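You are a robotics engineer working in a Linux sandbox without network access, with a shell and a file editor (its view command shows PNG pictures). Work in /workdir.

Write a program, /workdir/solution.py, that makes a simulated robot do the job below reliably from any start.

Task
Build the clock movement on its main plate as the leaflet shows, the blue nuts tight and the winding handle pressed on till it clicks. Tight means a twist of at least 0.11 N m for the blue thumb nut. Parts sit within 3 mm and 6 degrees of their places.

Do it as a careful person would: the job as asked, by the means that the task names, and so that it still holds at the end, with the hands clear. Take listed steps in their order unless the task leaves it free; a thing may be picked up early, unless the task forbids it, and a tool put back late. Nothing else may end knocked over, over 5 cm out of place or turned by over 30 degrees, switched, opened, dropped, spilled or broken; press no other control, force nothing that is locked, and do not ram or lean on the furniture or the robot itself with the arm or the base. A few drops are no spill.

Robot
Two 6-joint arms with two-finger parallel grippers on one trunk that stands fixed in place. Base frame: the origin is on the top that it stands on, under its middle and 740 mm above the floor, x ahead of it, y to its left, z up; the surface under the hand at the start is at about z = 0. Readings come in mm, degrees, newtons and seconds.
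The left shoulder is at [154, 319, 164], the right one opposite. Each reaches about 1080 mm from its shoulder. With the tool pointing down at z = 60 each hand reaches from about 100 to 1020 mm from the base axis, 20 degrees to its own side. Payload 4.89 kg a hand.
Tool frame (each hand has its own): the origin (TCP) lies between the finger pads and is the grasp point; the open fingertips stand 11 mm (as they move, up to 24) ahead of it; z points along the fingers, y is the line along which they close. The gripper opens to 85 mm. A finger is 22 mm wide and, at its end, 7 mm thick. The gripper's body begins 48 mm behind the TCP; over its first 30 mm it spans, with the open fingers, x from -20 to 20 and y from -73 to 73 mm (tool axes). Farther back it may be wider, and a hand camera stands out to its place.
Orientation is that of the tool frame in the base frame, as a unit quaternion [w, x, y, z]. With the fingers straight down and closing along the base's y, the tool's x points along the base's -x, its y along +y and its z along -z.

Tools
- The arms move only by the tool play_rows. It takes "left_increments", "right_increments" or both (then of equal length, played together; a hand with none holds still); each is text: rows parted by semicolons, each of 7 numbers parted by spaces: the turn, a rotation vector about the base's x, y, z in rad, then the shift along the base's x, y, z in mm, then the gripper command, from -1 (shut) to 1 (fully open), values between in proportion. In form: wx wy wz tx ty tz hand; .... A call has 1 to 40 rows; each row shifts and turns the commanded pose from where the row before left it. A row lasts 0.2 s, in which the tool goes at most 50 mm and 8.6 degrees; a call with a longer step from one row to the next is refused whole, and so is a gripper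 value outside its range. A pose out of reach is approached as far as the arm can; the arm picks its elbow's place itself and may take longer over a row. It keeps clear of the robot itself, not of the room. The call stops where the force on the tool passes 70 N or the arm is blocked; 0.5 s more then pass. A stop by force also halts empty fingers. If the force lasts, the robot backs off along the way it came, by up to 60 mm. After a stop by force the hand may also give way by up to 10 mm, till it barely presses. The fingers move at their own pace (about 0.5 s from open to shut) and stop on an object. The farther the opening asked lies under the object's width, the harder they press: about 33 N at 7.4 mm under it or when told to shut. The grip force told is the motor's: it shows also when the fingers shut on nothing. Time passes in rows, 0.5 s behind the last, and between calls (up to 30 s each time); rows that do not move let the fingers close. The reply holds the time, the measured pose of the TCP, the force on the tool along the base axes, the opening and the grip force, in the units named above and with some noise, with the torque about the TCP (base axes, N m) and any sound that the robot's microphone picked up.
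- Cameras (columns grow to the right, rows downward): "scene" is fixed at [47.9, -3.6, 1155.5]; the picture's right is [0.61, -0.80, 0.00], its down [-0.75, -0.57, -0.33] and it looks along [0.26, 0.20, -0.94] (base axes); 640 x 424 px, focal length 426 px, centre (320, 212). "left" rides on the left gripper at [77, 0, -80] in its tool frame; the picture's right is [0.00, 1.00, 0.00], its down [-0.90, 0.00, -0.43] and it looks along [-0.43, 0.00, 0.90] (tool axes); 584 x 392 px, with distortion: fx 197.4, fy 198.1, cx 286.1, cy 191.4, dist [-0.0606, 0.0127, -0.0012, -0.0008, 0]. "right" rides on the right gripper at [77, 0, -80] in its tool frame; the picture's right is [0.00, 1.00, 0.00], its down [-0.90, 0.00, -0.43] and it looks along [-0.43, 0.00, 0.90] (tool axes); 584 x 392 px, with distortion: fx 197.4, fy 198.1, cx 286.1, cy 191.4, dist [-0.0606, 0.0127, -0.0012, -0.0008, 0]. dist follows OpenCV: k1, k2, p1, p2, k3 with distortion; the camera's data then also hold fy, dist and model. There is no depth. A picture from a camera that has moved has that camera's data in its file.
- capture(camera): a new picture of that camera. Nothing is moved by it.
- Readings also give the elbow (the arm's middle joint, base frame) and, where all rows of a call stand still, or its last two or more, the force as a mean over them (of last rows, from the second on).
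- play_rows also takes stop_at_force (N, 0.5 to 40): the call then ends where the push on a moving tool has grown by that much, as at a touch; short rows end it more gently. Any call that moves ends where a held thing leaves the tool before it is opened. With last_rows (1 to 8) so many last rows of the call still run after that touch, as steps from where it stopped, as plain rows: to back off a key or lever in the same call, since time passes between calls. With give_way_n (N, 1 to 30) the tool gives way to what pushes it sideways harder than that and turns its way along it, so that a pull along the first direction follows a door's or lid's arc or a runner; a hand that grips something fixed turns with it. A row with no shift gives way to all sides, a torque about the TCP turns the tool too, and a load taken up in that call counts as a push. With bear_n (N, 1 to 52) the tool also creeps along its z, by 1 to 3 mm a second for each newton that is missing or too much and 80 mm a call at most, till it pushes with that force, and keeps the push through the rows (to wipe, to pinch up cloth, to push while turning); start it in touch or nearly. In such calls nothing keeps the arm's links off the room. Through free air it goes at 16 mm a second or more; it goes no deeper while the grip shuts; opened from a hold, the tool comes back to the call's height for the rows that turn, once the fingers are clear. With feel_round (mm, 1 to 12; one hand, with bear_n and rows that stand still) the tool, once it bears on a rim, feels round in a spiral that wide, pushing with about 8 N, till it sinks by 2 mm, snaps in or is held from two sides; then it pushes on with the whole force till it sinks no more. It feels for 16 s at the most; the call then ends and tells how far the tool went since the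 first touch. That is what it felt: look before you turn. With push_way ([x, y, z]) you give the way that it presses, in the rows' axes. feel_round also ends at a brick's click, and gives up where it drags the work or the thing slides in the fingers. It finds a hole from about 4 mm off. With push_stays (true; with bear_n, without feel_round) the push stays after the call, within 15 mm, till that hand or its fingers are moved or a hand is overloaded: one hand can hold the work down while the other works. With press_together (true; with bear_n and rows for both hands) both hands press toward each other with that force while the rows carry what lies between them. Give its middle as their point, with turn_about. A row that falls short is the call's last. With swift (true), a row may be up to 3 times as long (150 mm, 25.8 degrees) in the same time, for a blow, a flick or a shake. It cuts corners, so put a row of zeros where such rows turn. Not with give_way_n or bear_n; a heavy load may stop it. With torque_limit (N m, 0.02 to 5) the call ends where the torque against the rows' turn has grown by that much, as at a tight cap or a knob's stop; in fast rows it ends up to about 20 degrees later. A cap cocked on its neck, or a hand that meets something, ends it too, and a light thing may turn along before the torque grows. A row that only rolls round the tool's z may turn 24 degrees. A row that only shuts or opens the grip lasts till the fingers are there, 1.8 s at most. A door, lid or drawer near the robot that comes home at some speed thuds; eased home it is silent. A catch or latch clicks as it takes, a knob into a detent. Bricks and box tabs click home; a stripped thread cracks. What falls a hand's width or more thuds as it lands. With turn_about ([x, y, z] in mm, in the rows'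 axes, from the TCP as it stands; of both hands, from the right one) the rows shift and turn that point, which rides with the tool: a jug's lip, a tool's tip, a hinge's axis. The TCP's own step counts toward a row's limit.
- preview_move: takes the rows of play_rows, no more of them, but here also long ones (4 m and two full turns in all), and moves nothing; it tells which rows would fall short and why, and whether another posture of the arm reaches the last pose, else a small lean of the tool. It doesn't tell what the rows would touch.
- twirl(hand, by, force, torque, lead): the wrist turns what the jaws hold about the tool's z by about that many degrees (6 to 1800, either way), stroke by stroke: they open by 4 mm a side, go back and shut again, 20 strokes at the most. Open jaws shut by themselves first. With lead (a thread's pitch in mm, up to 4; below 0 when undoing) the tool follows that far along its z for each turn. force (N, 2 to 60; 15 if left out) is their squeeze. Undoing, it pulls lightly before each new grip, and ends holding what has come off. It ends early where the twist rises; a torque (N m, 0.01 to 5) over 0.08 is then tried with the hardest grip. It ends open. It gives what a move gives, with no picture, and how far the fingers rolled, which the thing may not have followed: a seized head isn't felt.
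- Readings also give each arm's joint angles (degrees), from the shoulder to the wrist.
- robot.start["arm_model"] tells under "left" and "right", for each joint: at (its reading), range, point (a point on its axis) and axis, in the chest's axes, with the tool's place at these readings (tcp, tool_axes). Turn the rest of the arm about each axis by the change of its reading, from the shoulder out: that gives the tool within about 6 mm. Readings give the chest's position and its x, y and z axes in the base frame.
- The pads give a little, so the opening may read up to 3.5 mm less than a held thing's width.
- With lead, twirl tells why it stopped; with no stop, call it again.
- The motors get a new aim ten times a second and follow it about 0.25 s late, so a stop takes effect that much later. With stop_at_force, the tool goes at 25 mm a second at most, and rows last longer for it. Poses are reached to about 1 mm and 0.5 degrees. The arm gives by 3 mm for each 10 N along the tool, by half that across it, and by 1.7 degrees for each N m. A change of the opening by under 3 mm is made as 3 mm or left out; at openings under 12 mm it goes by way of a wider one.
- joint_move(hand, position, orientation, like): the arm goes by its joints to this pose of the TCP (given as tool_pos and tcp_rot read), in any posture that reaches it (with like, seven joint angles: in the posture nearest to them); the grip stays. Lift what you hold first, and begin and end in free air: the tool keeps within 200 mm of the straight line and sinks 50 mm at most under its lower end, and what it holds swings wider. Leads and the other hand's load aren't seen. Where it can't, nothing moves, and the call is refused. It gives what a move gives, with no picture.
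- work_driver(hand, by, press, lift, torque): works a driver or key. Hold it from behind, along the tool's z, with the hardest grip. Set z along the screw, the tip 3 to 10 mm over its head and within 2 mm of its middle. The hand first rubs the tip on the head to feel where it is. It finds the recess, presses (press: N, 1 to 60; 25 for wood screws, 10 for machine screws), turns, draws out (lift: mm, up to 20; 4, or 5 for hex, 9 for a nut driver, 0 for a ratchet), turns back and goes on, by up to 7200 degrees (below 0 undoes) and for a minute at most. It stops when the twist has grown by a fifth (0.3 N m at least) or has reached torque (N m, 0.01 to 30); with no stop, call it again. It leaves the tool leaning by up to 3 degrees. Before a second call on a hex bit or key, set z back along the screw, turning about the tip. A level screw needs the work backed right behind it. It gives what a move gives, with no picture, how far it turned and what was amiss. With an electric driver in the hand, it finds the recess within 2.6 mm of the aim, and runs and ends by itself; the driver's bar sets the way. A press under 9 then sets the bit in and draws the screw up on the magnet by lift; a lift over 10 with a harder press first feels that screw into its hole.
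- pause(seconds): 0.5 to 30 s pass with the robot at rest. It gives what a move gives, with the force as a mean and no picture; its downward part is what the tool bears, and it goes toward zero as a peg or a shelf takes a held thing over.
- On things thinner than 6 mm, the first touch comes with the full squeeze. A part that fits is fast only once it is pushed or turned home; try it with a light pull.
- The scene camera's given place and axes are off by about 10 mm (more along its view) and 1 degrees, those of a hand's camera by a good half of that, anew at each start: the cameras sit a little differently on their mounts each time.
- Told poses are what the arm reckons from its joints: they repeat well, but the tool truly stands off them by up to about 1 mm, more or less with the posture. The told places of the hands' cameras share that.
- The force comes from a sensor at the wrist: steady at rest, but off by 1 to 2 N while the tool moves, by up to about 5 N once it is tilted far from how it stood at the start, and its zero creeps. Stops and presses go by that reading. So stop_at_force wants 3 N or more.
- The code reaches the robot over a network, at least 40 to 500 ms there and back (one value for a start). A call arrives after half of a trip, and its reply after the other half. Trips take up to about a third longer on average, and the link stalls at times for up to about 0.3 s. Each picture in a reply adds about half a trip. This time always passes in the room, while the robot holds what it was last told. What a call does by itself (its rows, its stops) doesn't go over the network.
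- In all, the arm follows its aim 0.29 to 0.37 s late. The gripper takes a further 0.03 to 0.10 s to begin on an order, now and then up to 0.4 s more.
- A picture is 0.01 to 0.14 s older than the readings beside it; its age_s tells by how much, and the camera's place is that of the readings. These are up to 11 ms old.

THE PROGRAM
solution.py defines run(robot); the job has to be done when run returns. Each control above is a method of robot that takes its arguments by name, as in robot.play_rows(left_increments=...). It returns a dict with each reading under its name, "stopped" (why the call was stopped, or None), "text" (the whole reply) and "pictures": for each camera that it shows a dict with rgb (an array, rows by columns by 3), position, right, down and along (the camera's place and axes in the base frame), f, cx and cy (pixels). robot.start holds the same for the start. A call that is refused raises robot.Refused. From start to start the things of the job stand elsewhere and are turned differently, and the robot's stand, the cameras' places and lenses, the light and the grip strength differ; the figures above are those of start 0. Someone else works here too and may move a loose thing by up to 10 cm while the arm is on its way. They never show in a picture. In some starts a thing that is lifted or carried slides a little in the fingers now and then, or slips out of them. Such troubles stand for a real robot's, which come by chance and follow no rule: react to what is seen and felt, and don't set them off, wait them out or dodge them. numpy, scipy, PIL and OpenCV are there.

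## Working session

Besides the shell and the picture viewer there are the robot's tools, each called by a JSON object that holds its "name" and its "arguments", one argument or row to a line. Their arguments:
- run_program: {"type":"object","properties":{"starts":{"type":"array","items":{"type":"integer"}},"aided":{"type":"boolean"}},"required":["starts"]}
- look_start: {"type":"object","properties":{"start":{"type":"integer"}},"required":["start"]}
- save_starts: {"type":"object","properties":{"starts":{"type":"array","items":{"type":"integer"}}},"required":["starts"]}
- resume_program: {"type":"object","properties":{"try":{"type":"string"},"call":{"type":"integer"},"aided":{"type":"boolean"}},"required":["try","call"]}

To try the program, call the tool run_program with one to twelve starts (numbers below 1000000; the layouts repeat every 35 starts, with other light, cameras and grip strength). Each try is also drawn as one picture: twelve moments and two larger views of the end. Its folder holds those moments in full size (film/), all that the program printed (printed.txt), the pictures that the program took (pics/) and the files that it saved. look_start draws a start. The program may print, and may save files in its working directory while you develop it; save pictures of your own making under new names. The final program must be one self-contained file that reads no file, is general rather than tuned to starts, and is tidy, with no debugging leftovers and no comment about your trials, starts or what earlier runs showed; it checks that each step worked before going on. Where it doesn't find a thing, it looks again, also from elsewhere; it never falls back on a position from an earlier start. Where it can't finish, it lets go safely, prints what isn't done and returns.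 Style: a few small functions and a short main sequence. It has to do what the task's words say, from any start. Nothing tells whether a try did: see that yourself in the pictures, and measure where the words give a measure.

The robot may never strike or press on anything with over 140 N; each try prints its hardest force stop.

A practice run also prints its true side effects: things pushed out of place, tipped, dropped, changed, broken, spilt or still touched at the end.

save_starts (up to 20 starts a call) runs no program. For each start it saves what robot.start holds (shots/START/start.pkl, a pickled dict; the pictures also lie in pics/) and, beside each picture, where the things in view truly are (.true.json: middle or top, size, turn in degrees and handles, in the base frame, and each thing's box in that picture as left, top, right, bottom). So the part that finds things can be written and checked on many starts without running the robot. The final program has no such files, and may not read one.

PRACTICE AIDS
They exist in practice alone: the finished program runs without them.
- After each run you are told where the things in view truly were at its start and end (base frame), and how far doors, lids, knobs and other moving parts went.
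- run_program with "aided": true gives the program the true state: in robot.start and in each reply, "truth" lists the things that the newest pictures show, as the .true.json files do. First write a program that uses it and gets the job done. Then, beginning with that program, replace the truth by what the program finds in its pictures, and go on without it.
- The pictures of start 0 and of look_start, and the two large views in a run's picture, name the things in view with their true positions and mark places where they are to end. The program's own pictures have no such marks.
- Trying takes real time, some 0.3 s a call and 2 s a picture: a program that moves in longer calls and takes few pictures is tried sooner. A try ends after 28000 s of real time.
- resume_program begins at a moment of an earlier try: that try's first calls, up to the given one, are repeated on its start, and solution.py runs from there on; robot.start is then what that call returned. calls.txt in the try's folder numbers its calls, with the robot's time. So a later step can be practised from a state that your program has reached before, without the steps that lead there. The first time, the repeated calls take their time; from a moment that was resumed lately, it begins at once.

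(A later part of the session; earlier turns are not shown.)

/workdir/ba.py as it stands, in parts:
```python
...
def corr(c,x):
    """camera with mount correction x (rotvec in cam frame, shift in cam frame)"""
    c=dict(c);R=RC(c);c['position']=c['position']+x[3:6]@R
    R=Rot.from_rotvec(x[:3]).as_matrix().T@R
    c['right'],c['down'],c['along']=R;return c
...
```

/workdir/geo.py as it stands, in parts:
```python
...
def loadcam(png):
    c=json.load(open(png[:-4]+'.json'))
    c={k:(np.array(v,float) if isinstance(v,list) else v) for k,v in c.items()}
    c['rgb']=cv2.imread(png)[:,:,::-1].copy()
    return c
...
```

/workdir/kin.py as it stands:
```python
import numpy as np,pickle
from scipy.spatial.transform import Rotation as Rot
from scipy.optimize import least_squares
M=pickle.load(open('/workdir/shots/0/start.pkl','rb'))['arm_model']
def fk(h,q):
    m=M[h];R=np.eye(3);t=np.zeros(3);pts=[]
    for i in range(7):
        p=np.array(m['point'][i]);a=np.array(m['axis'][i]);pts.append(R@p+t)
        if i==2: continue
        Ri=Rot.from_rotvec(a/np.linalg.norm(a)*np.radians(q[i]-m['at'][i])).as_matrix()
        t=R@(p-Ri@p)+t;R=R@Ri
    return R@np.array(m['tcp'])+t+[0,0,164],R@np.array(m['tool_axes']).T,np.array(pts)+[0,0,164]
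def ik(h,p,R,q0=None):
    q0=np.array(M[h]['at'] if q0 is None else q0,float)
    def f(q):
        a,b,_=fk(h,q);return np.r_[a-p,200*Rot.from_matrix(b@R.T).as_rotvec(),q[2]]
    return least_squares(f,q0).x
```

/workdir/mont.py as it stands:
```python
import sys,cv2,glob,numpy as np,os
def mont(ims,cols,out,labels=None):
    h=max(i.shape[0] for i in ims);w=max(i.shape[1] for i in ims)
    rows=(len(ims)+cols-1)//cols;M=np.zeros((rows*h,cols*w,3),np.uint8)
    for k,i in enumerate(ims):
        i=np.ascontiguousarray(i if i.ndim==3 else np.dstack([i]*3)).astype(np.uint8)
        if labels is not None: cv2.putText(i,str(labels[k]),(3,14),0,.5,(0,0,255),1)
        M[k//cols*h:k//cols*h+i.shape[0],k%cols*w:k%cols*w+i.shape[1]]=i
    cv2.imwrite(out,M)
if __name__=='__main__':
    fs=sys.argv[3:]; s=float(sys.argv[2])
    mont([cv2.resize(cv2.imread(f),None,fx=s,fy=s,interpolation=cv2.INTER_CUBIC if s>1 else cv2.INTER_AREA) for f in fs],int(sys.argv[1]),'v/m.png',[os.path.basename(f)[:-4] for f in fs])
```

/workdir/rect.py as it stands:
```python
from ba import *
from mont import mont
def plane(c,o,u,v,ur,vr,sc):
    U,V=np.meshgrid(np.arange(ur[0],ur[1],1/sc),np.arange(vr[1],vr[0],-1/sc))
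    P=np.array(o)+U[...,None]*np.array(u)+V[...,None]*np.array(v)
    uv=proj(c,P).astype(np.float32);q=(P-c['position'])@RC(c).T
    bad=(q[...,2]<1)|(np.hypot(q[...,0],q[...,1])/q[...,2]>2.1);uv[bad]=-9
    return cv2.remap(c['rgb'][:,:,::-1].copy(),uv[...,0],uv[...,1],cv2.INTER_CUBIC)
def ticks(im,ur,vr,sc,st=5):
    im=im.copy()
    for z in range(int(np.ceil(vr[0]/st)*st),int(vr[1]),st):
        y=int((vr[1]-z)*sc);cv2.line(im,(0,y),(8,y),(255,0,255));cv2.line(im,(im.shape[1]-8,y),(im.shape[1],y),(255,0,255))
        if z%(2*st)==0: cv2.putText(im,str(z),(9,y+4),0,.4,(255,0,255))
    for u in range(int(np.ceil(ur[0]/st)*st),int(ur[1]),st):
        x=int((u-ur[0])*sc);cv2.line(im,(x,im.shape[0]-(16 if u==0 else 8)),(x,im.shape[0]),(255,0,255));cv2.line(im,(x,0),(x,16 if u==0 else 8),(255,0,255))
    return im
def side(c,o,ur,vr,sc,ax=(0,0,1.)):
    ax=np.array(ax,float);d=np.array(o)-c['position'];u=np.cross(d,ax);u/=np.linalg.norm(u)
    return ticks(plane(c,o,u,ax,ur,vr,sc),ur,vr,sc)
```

View /workdir/v/m.png

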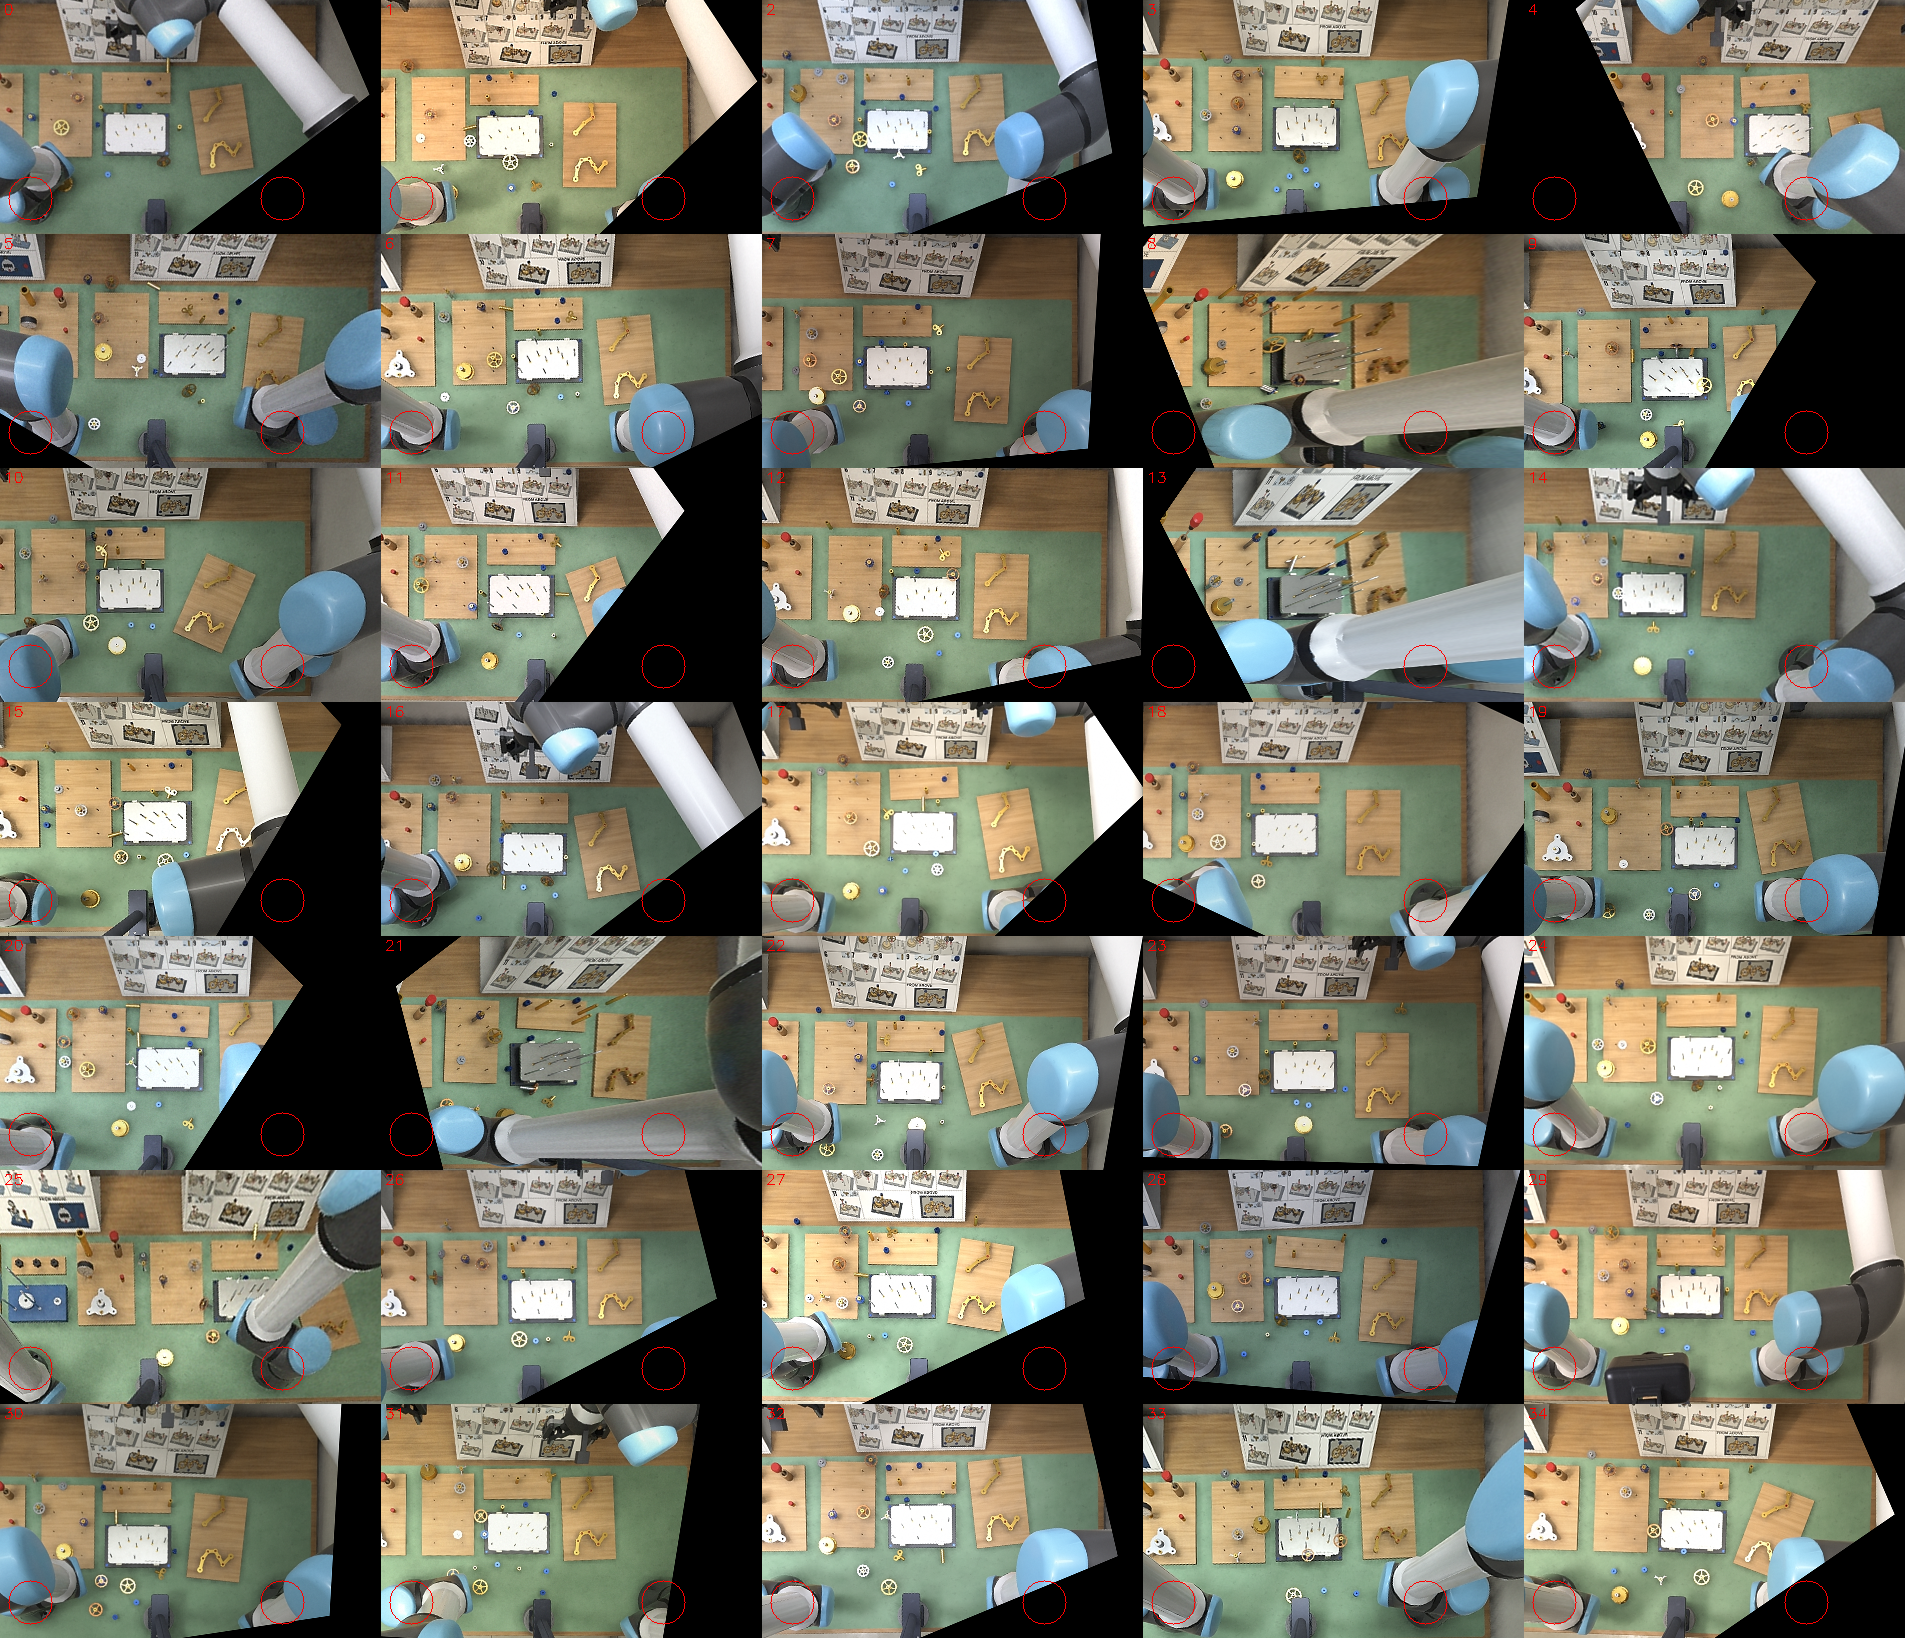

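```bash
cd /workdir; mkdir -p src
cat > src/10_base.py <<'E'
import itertools

import cv2
import numpy as np
from scipy import ndimage
from scipy.spatial.transform import Rotation

UP = np.array([0.0, 0.0, 1.0])
DOWN = np.diag([-1.0, 1.0, -1.0])


class Trouble(Exception):
    """A step did not work out."""


def unit(v):
    v = np.asarray(v, float)
    return v / np.maximum(np.linalg.norm(v, axis=-1, keepdims=True), 1e-9)


def turn(axis, degrees):
    return cv2.Rodrigues(unit(axis) * np.radians(degrees))[0]


def heading(degrees):
    return np.array([np.cos(np.radians(degrees)), np.sin(np.radians(degrees)), 0.0])


def angle(a, b):
    return np.degrees(np.arccos(np.clip(unit(a) @ unit(b), -1, 1)))


def swing(a, b):
    """The shortest turn that takes direction a to direction b."""
    axis = np.cross(a, b)
    return turn(axis if np.linalg.norm(axis) > 1e-9 else (1, 0, 0), angle(a, b))


class Pose:
    """A place p and axes R; pose(points) maps points out of its frame."""

    def __init__(self, p=(0, 0, 0), R=np.eye(3)):
        self.p, self.R = np.array(p, float), np.array(R, float)

    def __call__(self, points):
        return np.asarray(points, float) @ self.R.T + self.p

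    def __matmul__(self, other):
        return Pose(self(other.p), self.R @ other.R)

    def __add__(self, shift):
        return Pose(self.p + shift, self.R)

    def inverse(self):
        return Pose(-self.p @ self.R, self.R.T)

    def local(self, points):
        return (np.asarray(points, float) - self.p) @ self.R

    def nudged(self, step):
        """Shifted by step[:3] and turned about its own origin by the rotation vector step[3:]."""
        return Pose(self.p + step[:3], cv2.Rodrigues(np.array(step[3:], float))[0] @ self.R)

    def step_to(self, other):
        return np.r_[other.p - self.p, Rotation.from_matrix(other.R @ self.R.T).as_rotvec()]

    @property
    def axis(self):
        return self.R[:, 2]

    @property
    def tilt(self):
        return angle(self.axis, UP)


def downward(p, yaw):
    """A tool pose with the fingers straight down; at yaw 0 the camera is on the robot's side."""
    return Pose(p, turn(UP, yaw) @ DOWN)
E
cat > src/40_arm.py <<'E'
# ---------------------------------------------------------------- the arms

UPPER_ARM, FOREARM, WRIST_LINK, HAND_LENGTH = 425.0, 392.0, 100.0, 242.0
SHOULDER_OFFSET, WRIST_OFFSET = 138.0, 134.0
PARKED = (90.0, 200.0, 950.0, 90.0, 90.0, 0.0)


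class Linkage:
    """One arm's geometry. A posture is (azimuth, wrist radius, wrist height, pitch, lean, roll)."""

    def __init__(self, start, side):
        self.foot = np.add(start["arm_model"][side]["point"][0], start["chest position"])
        self.mirror = np.array([1.0, -np.sign(self.foot[1]), 1.0])

    def plane(self, azimuth):
        return heading(azimuth) * self.mirror, heading(azimuth + 90) * self.mirror

    def posture(self, tool):
        wrist = tool.p - HAND_LENGTH * tool.axis - self.foot
        x, y, z = (wrist * self.mirror)
        radius = np.sqrt(max(x * x + y * y - WRIST_OFFSET ** 2, 0))
        azimuth = np.degrees(np.arctan2(y, x) - np.arctan2(WRIST_OFFSET, radius))
        out, side = self.plane(azimuth)
        pitch = np.degrees(np.arctan2(tool.axis @ out, -tool.axis[2]))
        link = np.cos(np.radians(pitch)) * out + np.sin(np.radians(pitch)) * UP
        roll = np.degrees(np.arctan2(tool.R[:, 1] @ link, -tool.R[:, 0] @ link))
        return np.array([azimuth, radius, z + self.foot[2], 90 - pitch, angle(tool.axis, side), roll])

    def tool(self, posture):
        azimuth, radius, height, pitch, lean, roll = posture
        out, side = self.plane(azimuth)
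        pitch, lean, roll = np.radians([pitch, lean, roll])
        link = np.sin(pitch) * out + np.cos(pitch) * UP
        z = np.cos(lean) * side + np.sin(lean) * (np.cos(pitch) * out - np.sin(pitch) * UP)
        x = -np.cos(roll) * link + np.sin(roll) * np.cross(z, -link)
        wrist = self.foot + radius * out + WRIST_OFFSET * side + (height - self.foot[2]) * UP
        return Pose(wrist + HAND_LENGTH * z, np.c_[x, np.cross(z, x), z])

    def links(self, posture):
        """Balls (x, y, z, radius) that cover the arm, or None where the posture is out of reach."""
        azimuth, radius, height, pitch, lean, roll = posture
        out, side = self.plane(azimuth)
        r = radius - WRIST_LINK * np.sin(np.radians(pitch))
        h = height - self.foot[2] - WRIST_LINK * np.cos(np.radians(pitch))
        bend = (r * r + h * h - UPPER_ARM ** 2 - FOREARM ** 2) / (2 * UPPER_ARM * FOREARM)
        if not -0.94 < bend < 0.97 or abs(roll) > 170 or radius < 60 or abs(azimuth) > 165 or not 25 < lean < 155:
            return None
        bend = np.arccos(bend)
        lift = np.arctan2(r, h) - np.arctan2(FOREARM * np.sin(bend), UPPER_ARM + FOREARM * np.cos(bend))
        elbow = self.foot + UPPER_ARM * (np.sin(lift) * out + np.cos(lift) * UP)
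        knuckle = self.foot + r * out + h * UP
        tool = self.tool(posture)
        wrist = tool.p - HAND_LENGTH * tool.axis
        chain = [(self.foot + SHOULDER_OFFSET * side, 62), (elbow + SHOULDER_OFFSET * side, 62), (elbow, 62),
                 (knuckle, 45), (knuckle + WRIST_OFFSET * side, 55), (wrist, 55), (tool.p - 120 * tool.axis, 45)]
        return np.vstack([np.linspace(np.r_[a], np.r_[b], 6) for a, b in zip(chain, chain[1:])])

    def arc(self, start, goal):
        """Tool poses from start to goal, swinging round the arm's foot."""
        a, b = self.posture(start), self.posture(goal)
        count = 1
        while True:
            poses = [self.tool(posture) for posture in np.linspace(a, b, count + 1)]
            for pose, z in zip(poses, np.linspace(start.p[2], goal.p[2], count + 1)):
                pose.p[2] = z
            steps = np.array([p.step_to(q) for p, q in zip(poses, poses[1:])])
            excess = max(np.linalg.norm(steps[:, :3], axis=1).max() / 49, np.linalg.norm(steps[:, 3:], axis=1).max() / 0.147)
            if excess <= 1:
                return poses
            count = max(count + 1, int(count * excess))


def row_text(steps, grip):
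    return "; ".join(" ".join(f"{v:.5f}" for v in (*step[3:], *step[:3], grip)) for step in steps)


class Hand:
    """One arm with its gripper and camera."""

    def __init__(self, robot, side):
        self.robot, self.side = robot, side
        self.linkage = Linkage(robot.start, side)
        self.reply = robot.start
        self.opening = 85.0
        self.mount = Pose()

    def reading(self, name):
        return np.array(self.reply[f"{self.side}_{name}"])

    @property
    def pose(self):
        w, x, y, z = self.reading("tcp_rot")
        return Pose(self.reading("tool_pos"), Rotation.from_quat([x, y, z, w]).as_matrix())

    @property
    def width(self):
        return float(self.reading("grip_width"))

    def play(self, steps, **options):
        """Plays the steps; tells whether something stopped them."""
        for i in range(0, len(steps), 40):
            rows = {f"{self.side}_increments": row_text(steps[i:i + 40], self.opening / 42.5 - 1)}
            self.reply = self.robot.play_rows(**rows, **options)
            if self.reply["stopped"]:
                return True
        return False

    def follow(self, poses, rest=1, **options):
        return self.play([a.step_to(b) for a, b in zip(poses, poses[1:])] + [np.zeros(6)] * rest, **options)

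    def slide(self, goal, pace=45.0, **options):
        return self.follow(line(self.pose, goal, pace), **options)

    def swing_to(self, goal, **options):
        return self.follow(self.linkage.arc(self.pose, goal), **options)

    def grip(self, opening):
        self.opening = opening
        self.play([np.zeros(6)] * 2)


def line(start, goal, pace=45.0):
    step = start.step_to(goal)
    count = int(max(1, np.ceil(np.linalg.norm(step[:3]) / pace), np.ceil(np.linalg.norm(step[3:]) / 0.147)))
    return [start.nudged(step * k / count) for k in range(count + 1)]
E
cat > build.sh <<'E'
#!/bin/bash
cd /workdir; python3 - <<'P'
import glob
open('core.py','w').write('\n\n'.join(open(f).read() for f in sorted(glob.glob('src/*.py'))))
P
E
chmod +x build.sh; ./build.sh; python3 - <<'E'
from core import *
import kin,pickle
st=pickle.load(open('shots/0/start.pkl','rb'))
np.set_printoptions(precision=1,suppress=True)
for h in('left','right'):
    L=Linkage(st,h)
    for q in ([20,10,0,100,70,60,40],[-30,30,0,60,130,110,-120]):
        p,R,pts=kin.fk(h,q);s=L.posture(Pose(p,R));t=L.tool(s);print(q,s,t.step_to(Pose(p,R))*[1,1,1,57,57,57],L.links(s)[11],pts[3])
    print(L.tool(PARKED).p)
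E
cat > solution.py <<'E'
import sys,time; sys.path.insert(0,'/workdir')
from core import *
np.set_printoptions(precision=2,suppress=True)
def run(robot):
    t0=time.time()
    L,R=Hand(robot,'left'),Hand(robot,'right')
    snap=lambda h:robot.capture(camera=h.side)
    print(L.swing_to(L.linkage.tool(PARKED)),L.pose.p,L.reply['stopped']); robot.capture(camera='scene')
    def go(g,h=R):
        s=h.swing_to(g)
        if s or np.linalg.norm(h.pose.p-g.p)>3: print('short',g.p,h.pose.p,h.reply['stopped'])
    g=downward([300,70,165],0); go(g); print(R.pose.p)
    for i in range(3):
        R.reply=robot.pause(seconds=.5); print('pause',R.pose.p,R.reading('tcp_rot'))
    for i in range(3):
        R.slide(g,rest=0); print('fix',R.pose.p,R.reading('tcp_rot'))
    for d in (.2,.2,.2,-.2,-.2,-.2,.5,-.5,1,-1):
        R.play([np.array([d,d,0,0,0,0])]); print(d,R.pose.p)
    for i in range(3):
        R.play([np.array([0,0,-15,0,0,0])]); print(R.pose.p,R.reading('tcp_rot'))
    print('real',time.time()-t0,R.reply['time'])
    for name,p,top,yaws in [('barrel',[126,311],42,(30,90,150)),('fourth',[226,394],50,(0,70,140)),('escape',[341,412],42,(0,70,140)),('ratchet',[501,347],20,(0,45,-45)),('handle',[415,-15],45,(0,90,170,-90)),('third',[201,-23],40,(0,90,170,-80)),('bb',[389,-183],22,(0,90,-90)),('tb',[228,-228],22,(0,90,-90))]:
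        for y in yaws:
            g=downward([*p,top+(45 if name in('handle','third','barrel') else 25)],y); g=g+(-g.R[:,0]*(30 if name in('bb','tb') else 12))
            if name=='third': g=g+UP*15
            R.slide(Pose([*R.pose.p[:2],135],R.pose.R),rest=0); go(Pose([*g.p[:2],135],g.R)); R.slide(g); print(name,y,R.pose.p-g.p,R.reply['stopped']); snap(R)
    print('real',time.time()-t0,R.reply['time'])
    R.slide(Pose([*R.pose.p[:2],135],R.pose.R),rest=0);go(downward([400,-150,200],0))
    go(downward([440,-130,330],30))
    z=np.array([.5,-.866,0]);x=np.array([0,0,1.]);PL=Pose([350,87,300],np.c_[x,np.cross(z,x),z])
    go(downward([400,400,400],-60),L); L.slide(PL+[0,100,0]); L.slide(PL); print(L.pose.p)
    for y in (30,120):
        go(downward([440,-70,300],y))
        for w in (12,85) if y==120 else (12,):
            R.grip(w); print(R.pose.p,R.width); snap(L)
    print('real',time.time()-t0,R.reply['time'])
E
```

```text
[20, 10, 0, 100, 70, 60, 40] [ 20.  518.7 384.2 130.   60.  -40. ] [-0. -0. -0. -0.  0. -0.] [129.5 394.8 582.6  62. ] [126.9 388.2 582.6]
[-30, 30, 0, 60, 130, 110, -120] [-30.  681.  596.4  50.  110.  120. ] [ 0.  0. -0.  0. -0. -0.] [244.  526.3 532.2  62. ] [247.5 520.2 532.1]
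[-73.9 220.1 708. ]
[20, 10, 0, 100, 70, 60, 40] [ 20.  518.6 384.1 130.   60.   40. ] [-0.  0. -0.  0.  0. -0.] [ 129.3 -394.7  582.7   62. ] [ 126.9 -388.2  582.6]
[-30, 30, 0, 60, 130, 110, -120] [ -30.   681.   596.3   50.   110.  -120. ] [ 0. -0. -0.  0. -0. -0.] [ 244.1 -526.2  532.2   62. ] [ 247.5 -520.2  532.1]
[ -73.9 -219.9  708. ]
```

{"name": "run_program", "arguments": {
  "starts": [0]
}}

```text
start 0: the program ran to its end; ended at 247 s after 140 calls; force stops 0; side effects: none; picture: runs/008_start0/film.png
truly, at the start (base frame, mm): mainspring barrel middle [126.0, 311.0, 21.0], turned -10.0 degrees; centre wheel middle [308.0, 314.0, 29.0], turned -37.0 degrees; third wheel middle [201.0, -23.0, 16.0], turned 137.0 degrees; escape wheel middle [341.0, 412.0, 21.0], turned 172.0 degrees; pallet fork middle [479.0, 290.0, 29.0], turned -92.0 degrees; balance wheel middle [402.0, 258.0, 29.0], turned -90.0 degrees; ratchet wheel middle [501.0, 347.0, 11.0], turned -103.0 degrees; barrel bridge middle [389.0, -183.0, 20.0], turned -82.0 degrees; train bridge middle [228.0, -228.0, 20.0], turned -82.0 degrees; brass pillar middle [310.0, -74.0, 22.0], turned 165.0 degrees; brass pillar middle [521.0, -36.0, 15.0], turned -40.0 degrees; brass pillar middle [372.0, 183.0, 22.0], turned 127.0 degrees; brass pillar middle [374.0, 107.0, 10.0], turned 65.0 degrees; blue thumb nut middle [386.0, 60.0, 7.0], turned 46.0 degrees; blue thumb nut middle [461.0, 27.0, 15.0], turned -76.0 degrees; blue thumb nut middle [156.0, 162.0, 7.0], turned 178.0 degrees
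truly, at the end (base frame, mm): mainspring barrel middle [126.0, 311.0, 21.0], turned -10.0 degrees; centre wheel middle [308.0, 314.0, 29.0], turned -37.0 degrees; third wheel middle [201.0, -23.0, 16.0], turned 137.0 degrees; fourth wheel middle [226.0, 394.0, 29.0], turned 165.0 degrees; escape wheel middle [341.0, 412.0, 21.0], turned 172.0 degrees; pallet fork middle [483.0, 296.0, 13.0], turned -26.0 degrees; balance wheel middle [402.0, 258.0, 29.0], turned -90.0 degrees; ratchet wheel middle [501.0, 347.0, 11.0], turned -103.0 degrees; barrel bridge middle [389.0, -183.0, 20.0], turned -82.0 degrees; train bridge middle [228.0, -228.0, 20.0], turned -82.0 degrees; brass pillar middle [310.0, -74.0, 22.0], turned 165.0 degrees; brass pillar middle [521.0, -36.0, 15.0], turned -40.0 degrees; brass pillar middle [372.0, 183.0, 22.0], turned 127.0 degrees; brass pillar middle [374.0, 107.0, 10.0], turned 65.0 degrees; blue thumb nut middle [386.0, 60.0, 7.0], turned 46.0 degrees; blue thumb nut middle [461.0, 27.0, 15.0], turned -76.0 degrees
False [-73.6 220.6 706.9] None
[299.9  69.6 165.2]
pause [300.1  69.6 165.2] [0. 0. 1. 0.]
pause [300.1  69.6 165.2] [0. 0. 1. 0.]
pause [300.1  69.6 165.2] [0. 0. 1. 0.]
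fix [299.4  70.4 165.2] [0. 0. 1. 0.]
fix [300.2  69.6 164.3] [0. 0. 1. 0.]
fix [301.   70.3 165.1] [0. 0. 1. 0.]
0.2 [301.   70.3 165.2]
0.2 [301.   70.3 165.2]
0.2 [300.3  70.9 165.1]
-0.2 [300.2  70.9 165.1]
-0.2 [300.2  70.9 165.1]
-0.2 [300.3  70.9 165.1]
0.5 [300.3  70.9 165.1]
-0.5 [300.2  70.9 165.1]
1 [301.1  71.6 165.3]
-1 [300.2  71.1 165. ]
[300.   69.5 150.7] [0. 0. 1. 0.]
[299.9  70.3 135.3] [0. 0. 1. 0.]
[300.2  70.5 120.3] [0. 0. 1. 0.]
real 19.718830823898315 34.1
short [136.39 317.   135.  ] [154.1 300.2 135.4] None
barrel 30 [ 18.01 -16.8   47.7 ] None
short [126. 323. 135.] [154.  300.9 134.6] None
barrel 90 [ 28.  -22.1  47.6] None
short [115.61 317.   135.  ] [153.9 300.9 135.5] None
barrel 150 [ 38.29 -16.1   48.5 ] None
short [238. 394. 135.] [153.9 300.9 135.5] None
fourth 0 [-84.1 -93.1  60.5] None
short [230.1  405.28 135.  ] [153.9 300.9 135.5] None
fourth 70 [ -76.2  -104.38   60.5 ] None
short [216.81 401.71 135.  ] [153.9 300.9 135.5] None
fourth 140 [ -62.91 -100.81   60.5 ] None
escape 0 [ 0.1 -0.4  0.3] None
escape 70 [ 0.1  -0.58  0.6 ] None
escape 140 [ 0.19 -0.21  0.2 ] None
ratchet 0 [ 0.  -0.3  0.7] None
ratchet 45 [ 0.41 -0.09 -0.4 ] None
ratchet -45 [ 0.21 -0.11  0.1 ] None
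handle 0 [-0.3  0.5 -0.6] None
handle 90 [-0.4 -0.8  0.1] None
handle 170 [ 0.02  0.12 -0.5 ] None
handle -90 [-0.2  0.3  0.4] None
third 0 [0.  0.4 0.3] None
third 90 [ 0.  -0.5  0.3] None
third 170 [0.02 0.02 0.3 ] None
third -80 [ 0.42 -0.18  0.1 ] None
bb 0 [-0.7 -0.6  1. ] None
bb 90 [ 0.3 -0.4  0.1] None
bb -90 [0.5 0.  0.2] None
tb 0 [-0.3  0.2  0.2] None
short [ 228. -198.  135.] [ 232.6 -201.   135. ] stopped in row 12 (right hand): the arm was blocked (forearm on something outside); the commanded pose is now the measured one
tb 90 [-0.1 -0.3  0.3] None
tb -90 [-0.4 -0.3 -0.3] None
real 127.00419807434082 214.3
[349.6  86.8 300.7]
[440.2 -69.7 299.9] 11.8
[440.8 -70.  299.8] 11.8
[440.8 -70.  299.7] 84.7
real 144.384281873703 245.7
```

```bash
cd /workdir
P=runs/008_start0/pics; ls $P | grep png | tr '\n' ' '; python3 mont.py 2 1.6 $(ls $P/*left.png | tail -3) $(ls $P/*scene.png | tail -1)
```

```text
000_left.png 000_right.png 000_scene.png 003_scene.png 033_right.png 038_right.png 042_right.png 047_right.png 052_right.png 057_right.png 062_right.png 067_right.png 072_right.png 077_right.png 082_right.png 087_right.png 092_right.png 097_right.png 102_right.png 107_right.png 112_right.png 116_right.png 121_right.png 126_right.png 130_right.png 135_right.png 140_right.png 144_right.png 149_right.png 154_right.png 164_left.png 168_left.png 170_left.png 
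```

View /workdir/v/m.png

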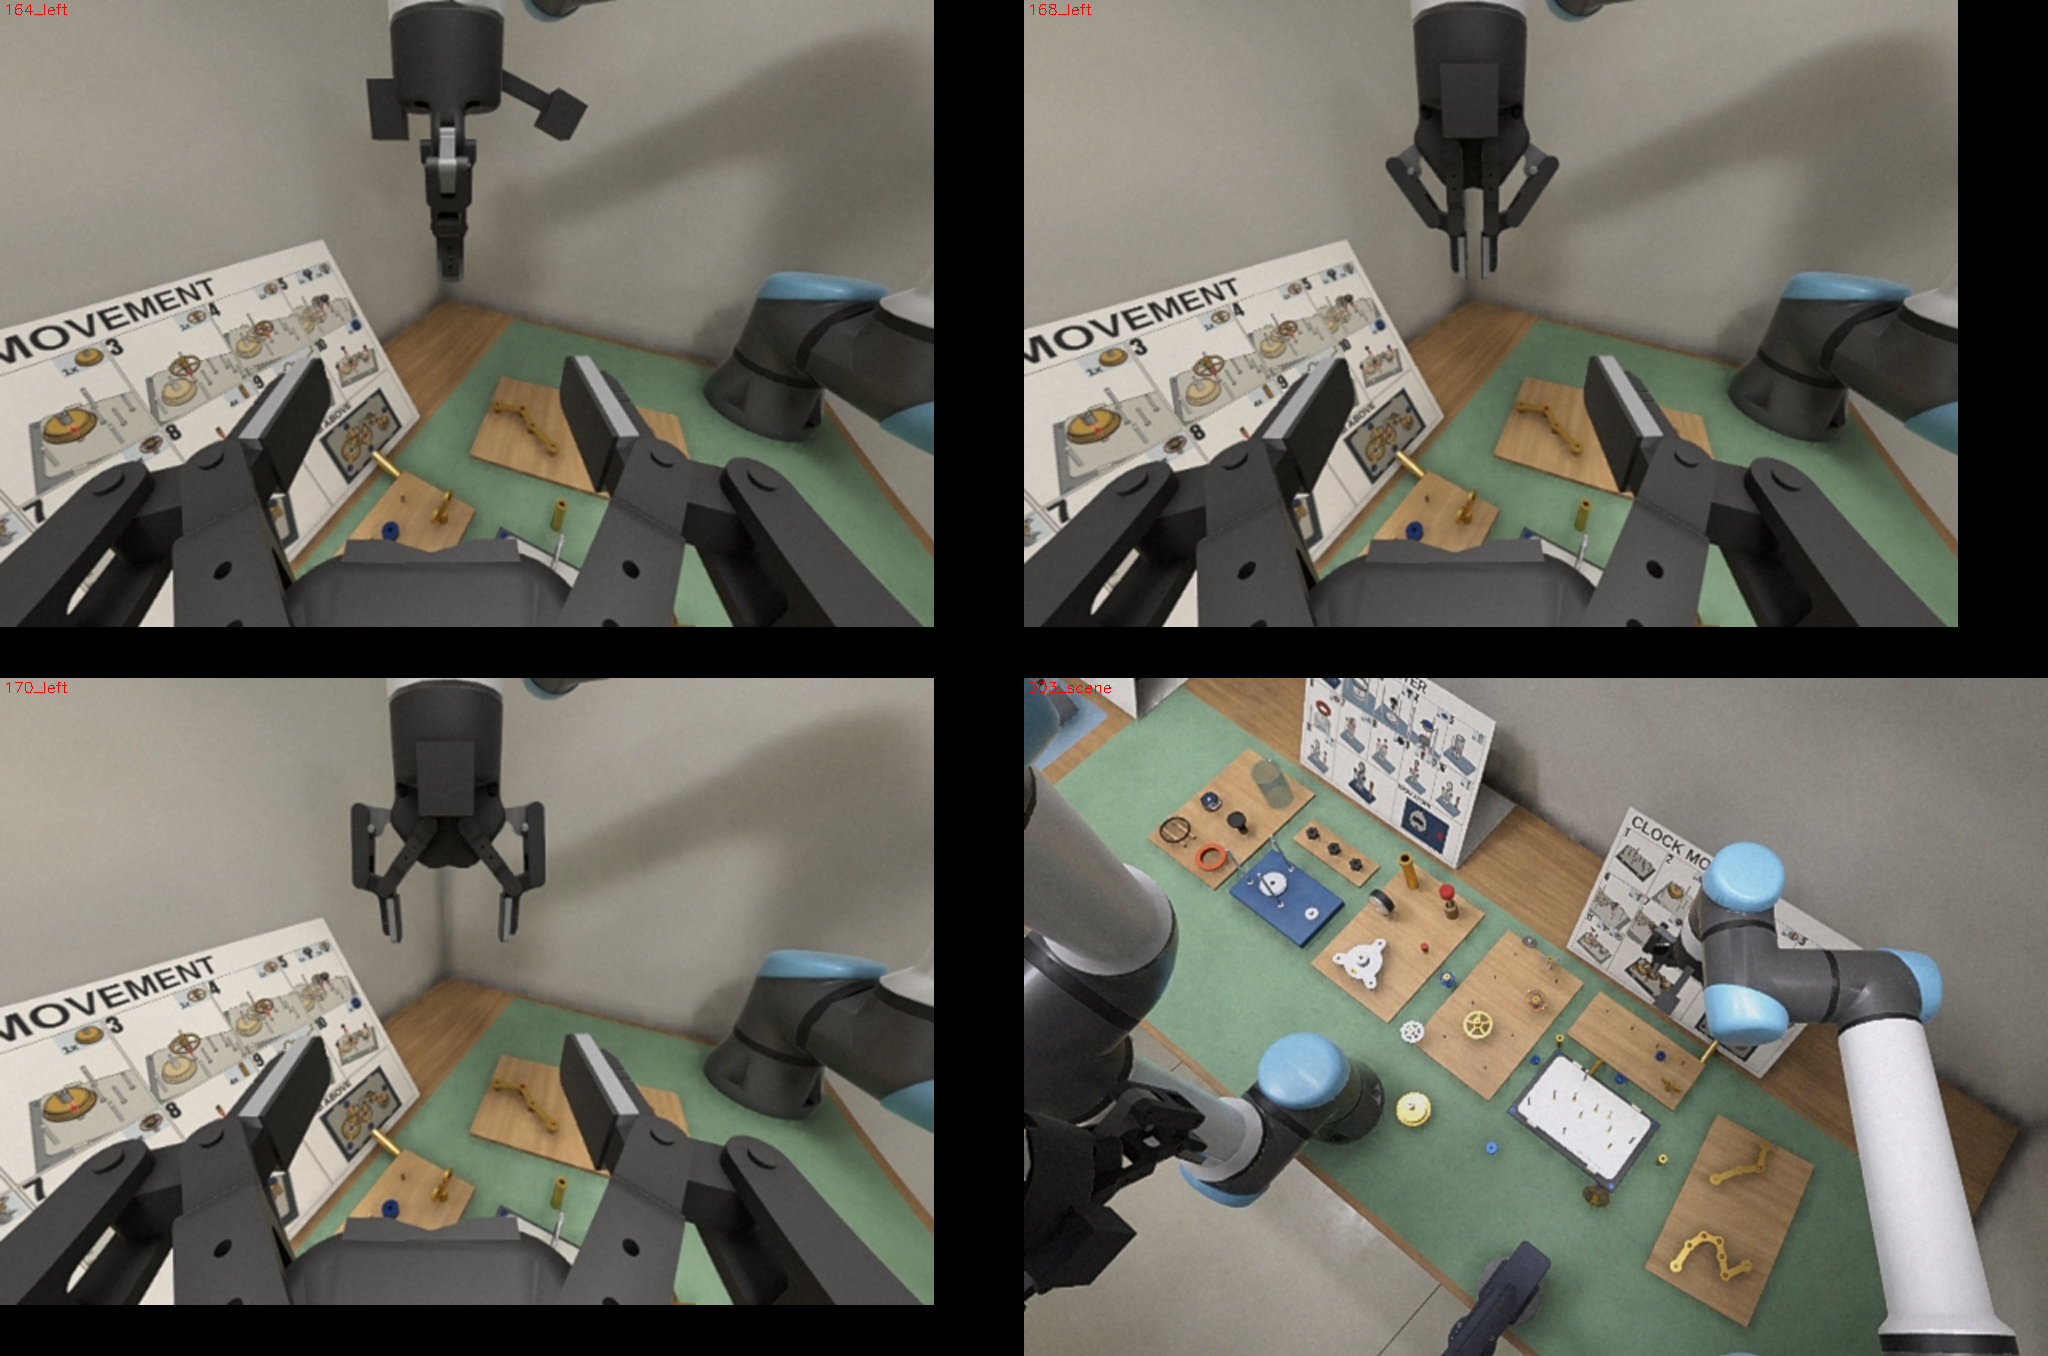

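```bash
cd /workdir; cat > t.py <<'E'
from rect import *
P='runs/008_start0/pics/'
out=[]
for k in('164','168','170'):
    c=loadcam(P+k+'_left.png');o=[440.5,-70,299.8];d=np.array(o)-c['position'];u=np.cross(d,[0,0,1.]);u/=np.linalg.norm(u)
    out.append(ticks(plane(c,o,u,[0,0,1.],(-110,110),(-35,150),2.8),(-110,110),(-35,150),2.8,10))
mont(out,3,'v/m1.png')
x=np.load('mount0R.npy');out=[]
def S(k,o,ur,vr,sc,ax=(0,0,1)): return side(corr(loadcam(P+k+'_right.png'),x),o,ur,vr,sc,ax)
def crop(k,o,r,P=P):
    c=corr(loadcam(P+k+'_right.png'),x);d=np.array(o)-c['position'];d/=np.linalg.norm(d);u=np.cross(d,[0,0,1.]);u/=np.linalg.norm(u)
    return ticks(plane(c,o,u,np.cross(u,d),(-r,r),(-r,r),160/r),(-r,r),(-r,r),160/r)
for k in('062','067','072'): out.append(crop(k,[341,412,21],28))
for k in('077','082','087'): out.append(crop(k,[501,347,11],28))
for k in('092','097','102','107'): out.append(crop(k,[415,-15,25],32))
for k in('112','116','121','126'): out.append(crop(k,[201,-23,16],32))
for k in('062','067'): out.append(crop(k,[226,394,29],32))
out.append(crop('054',[126,311,21],36,'runs/007_start0/pics/'))
out.append(crop('033',[126,311,21],36))
mont(out,6,'v/m.png')
E
python3 t.py
```

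```text
(no output)
```

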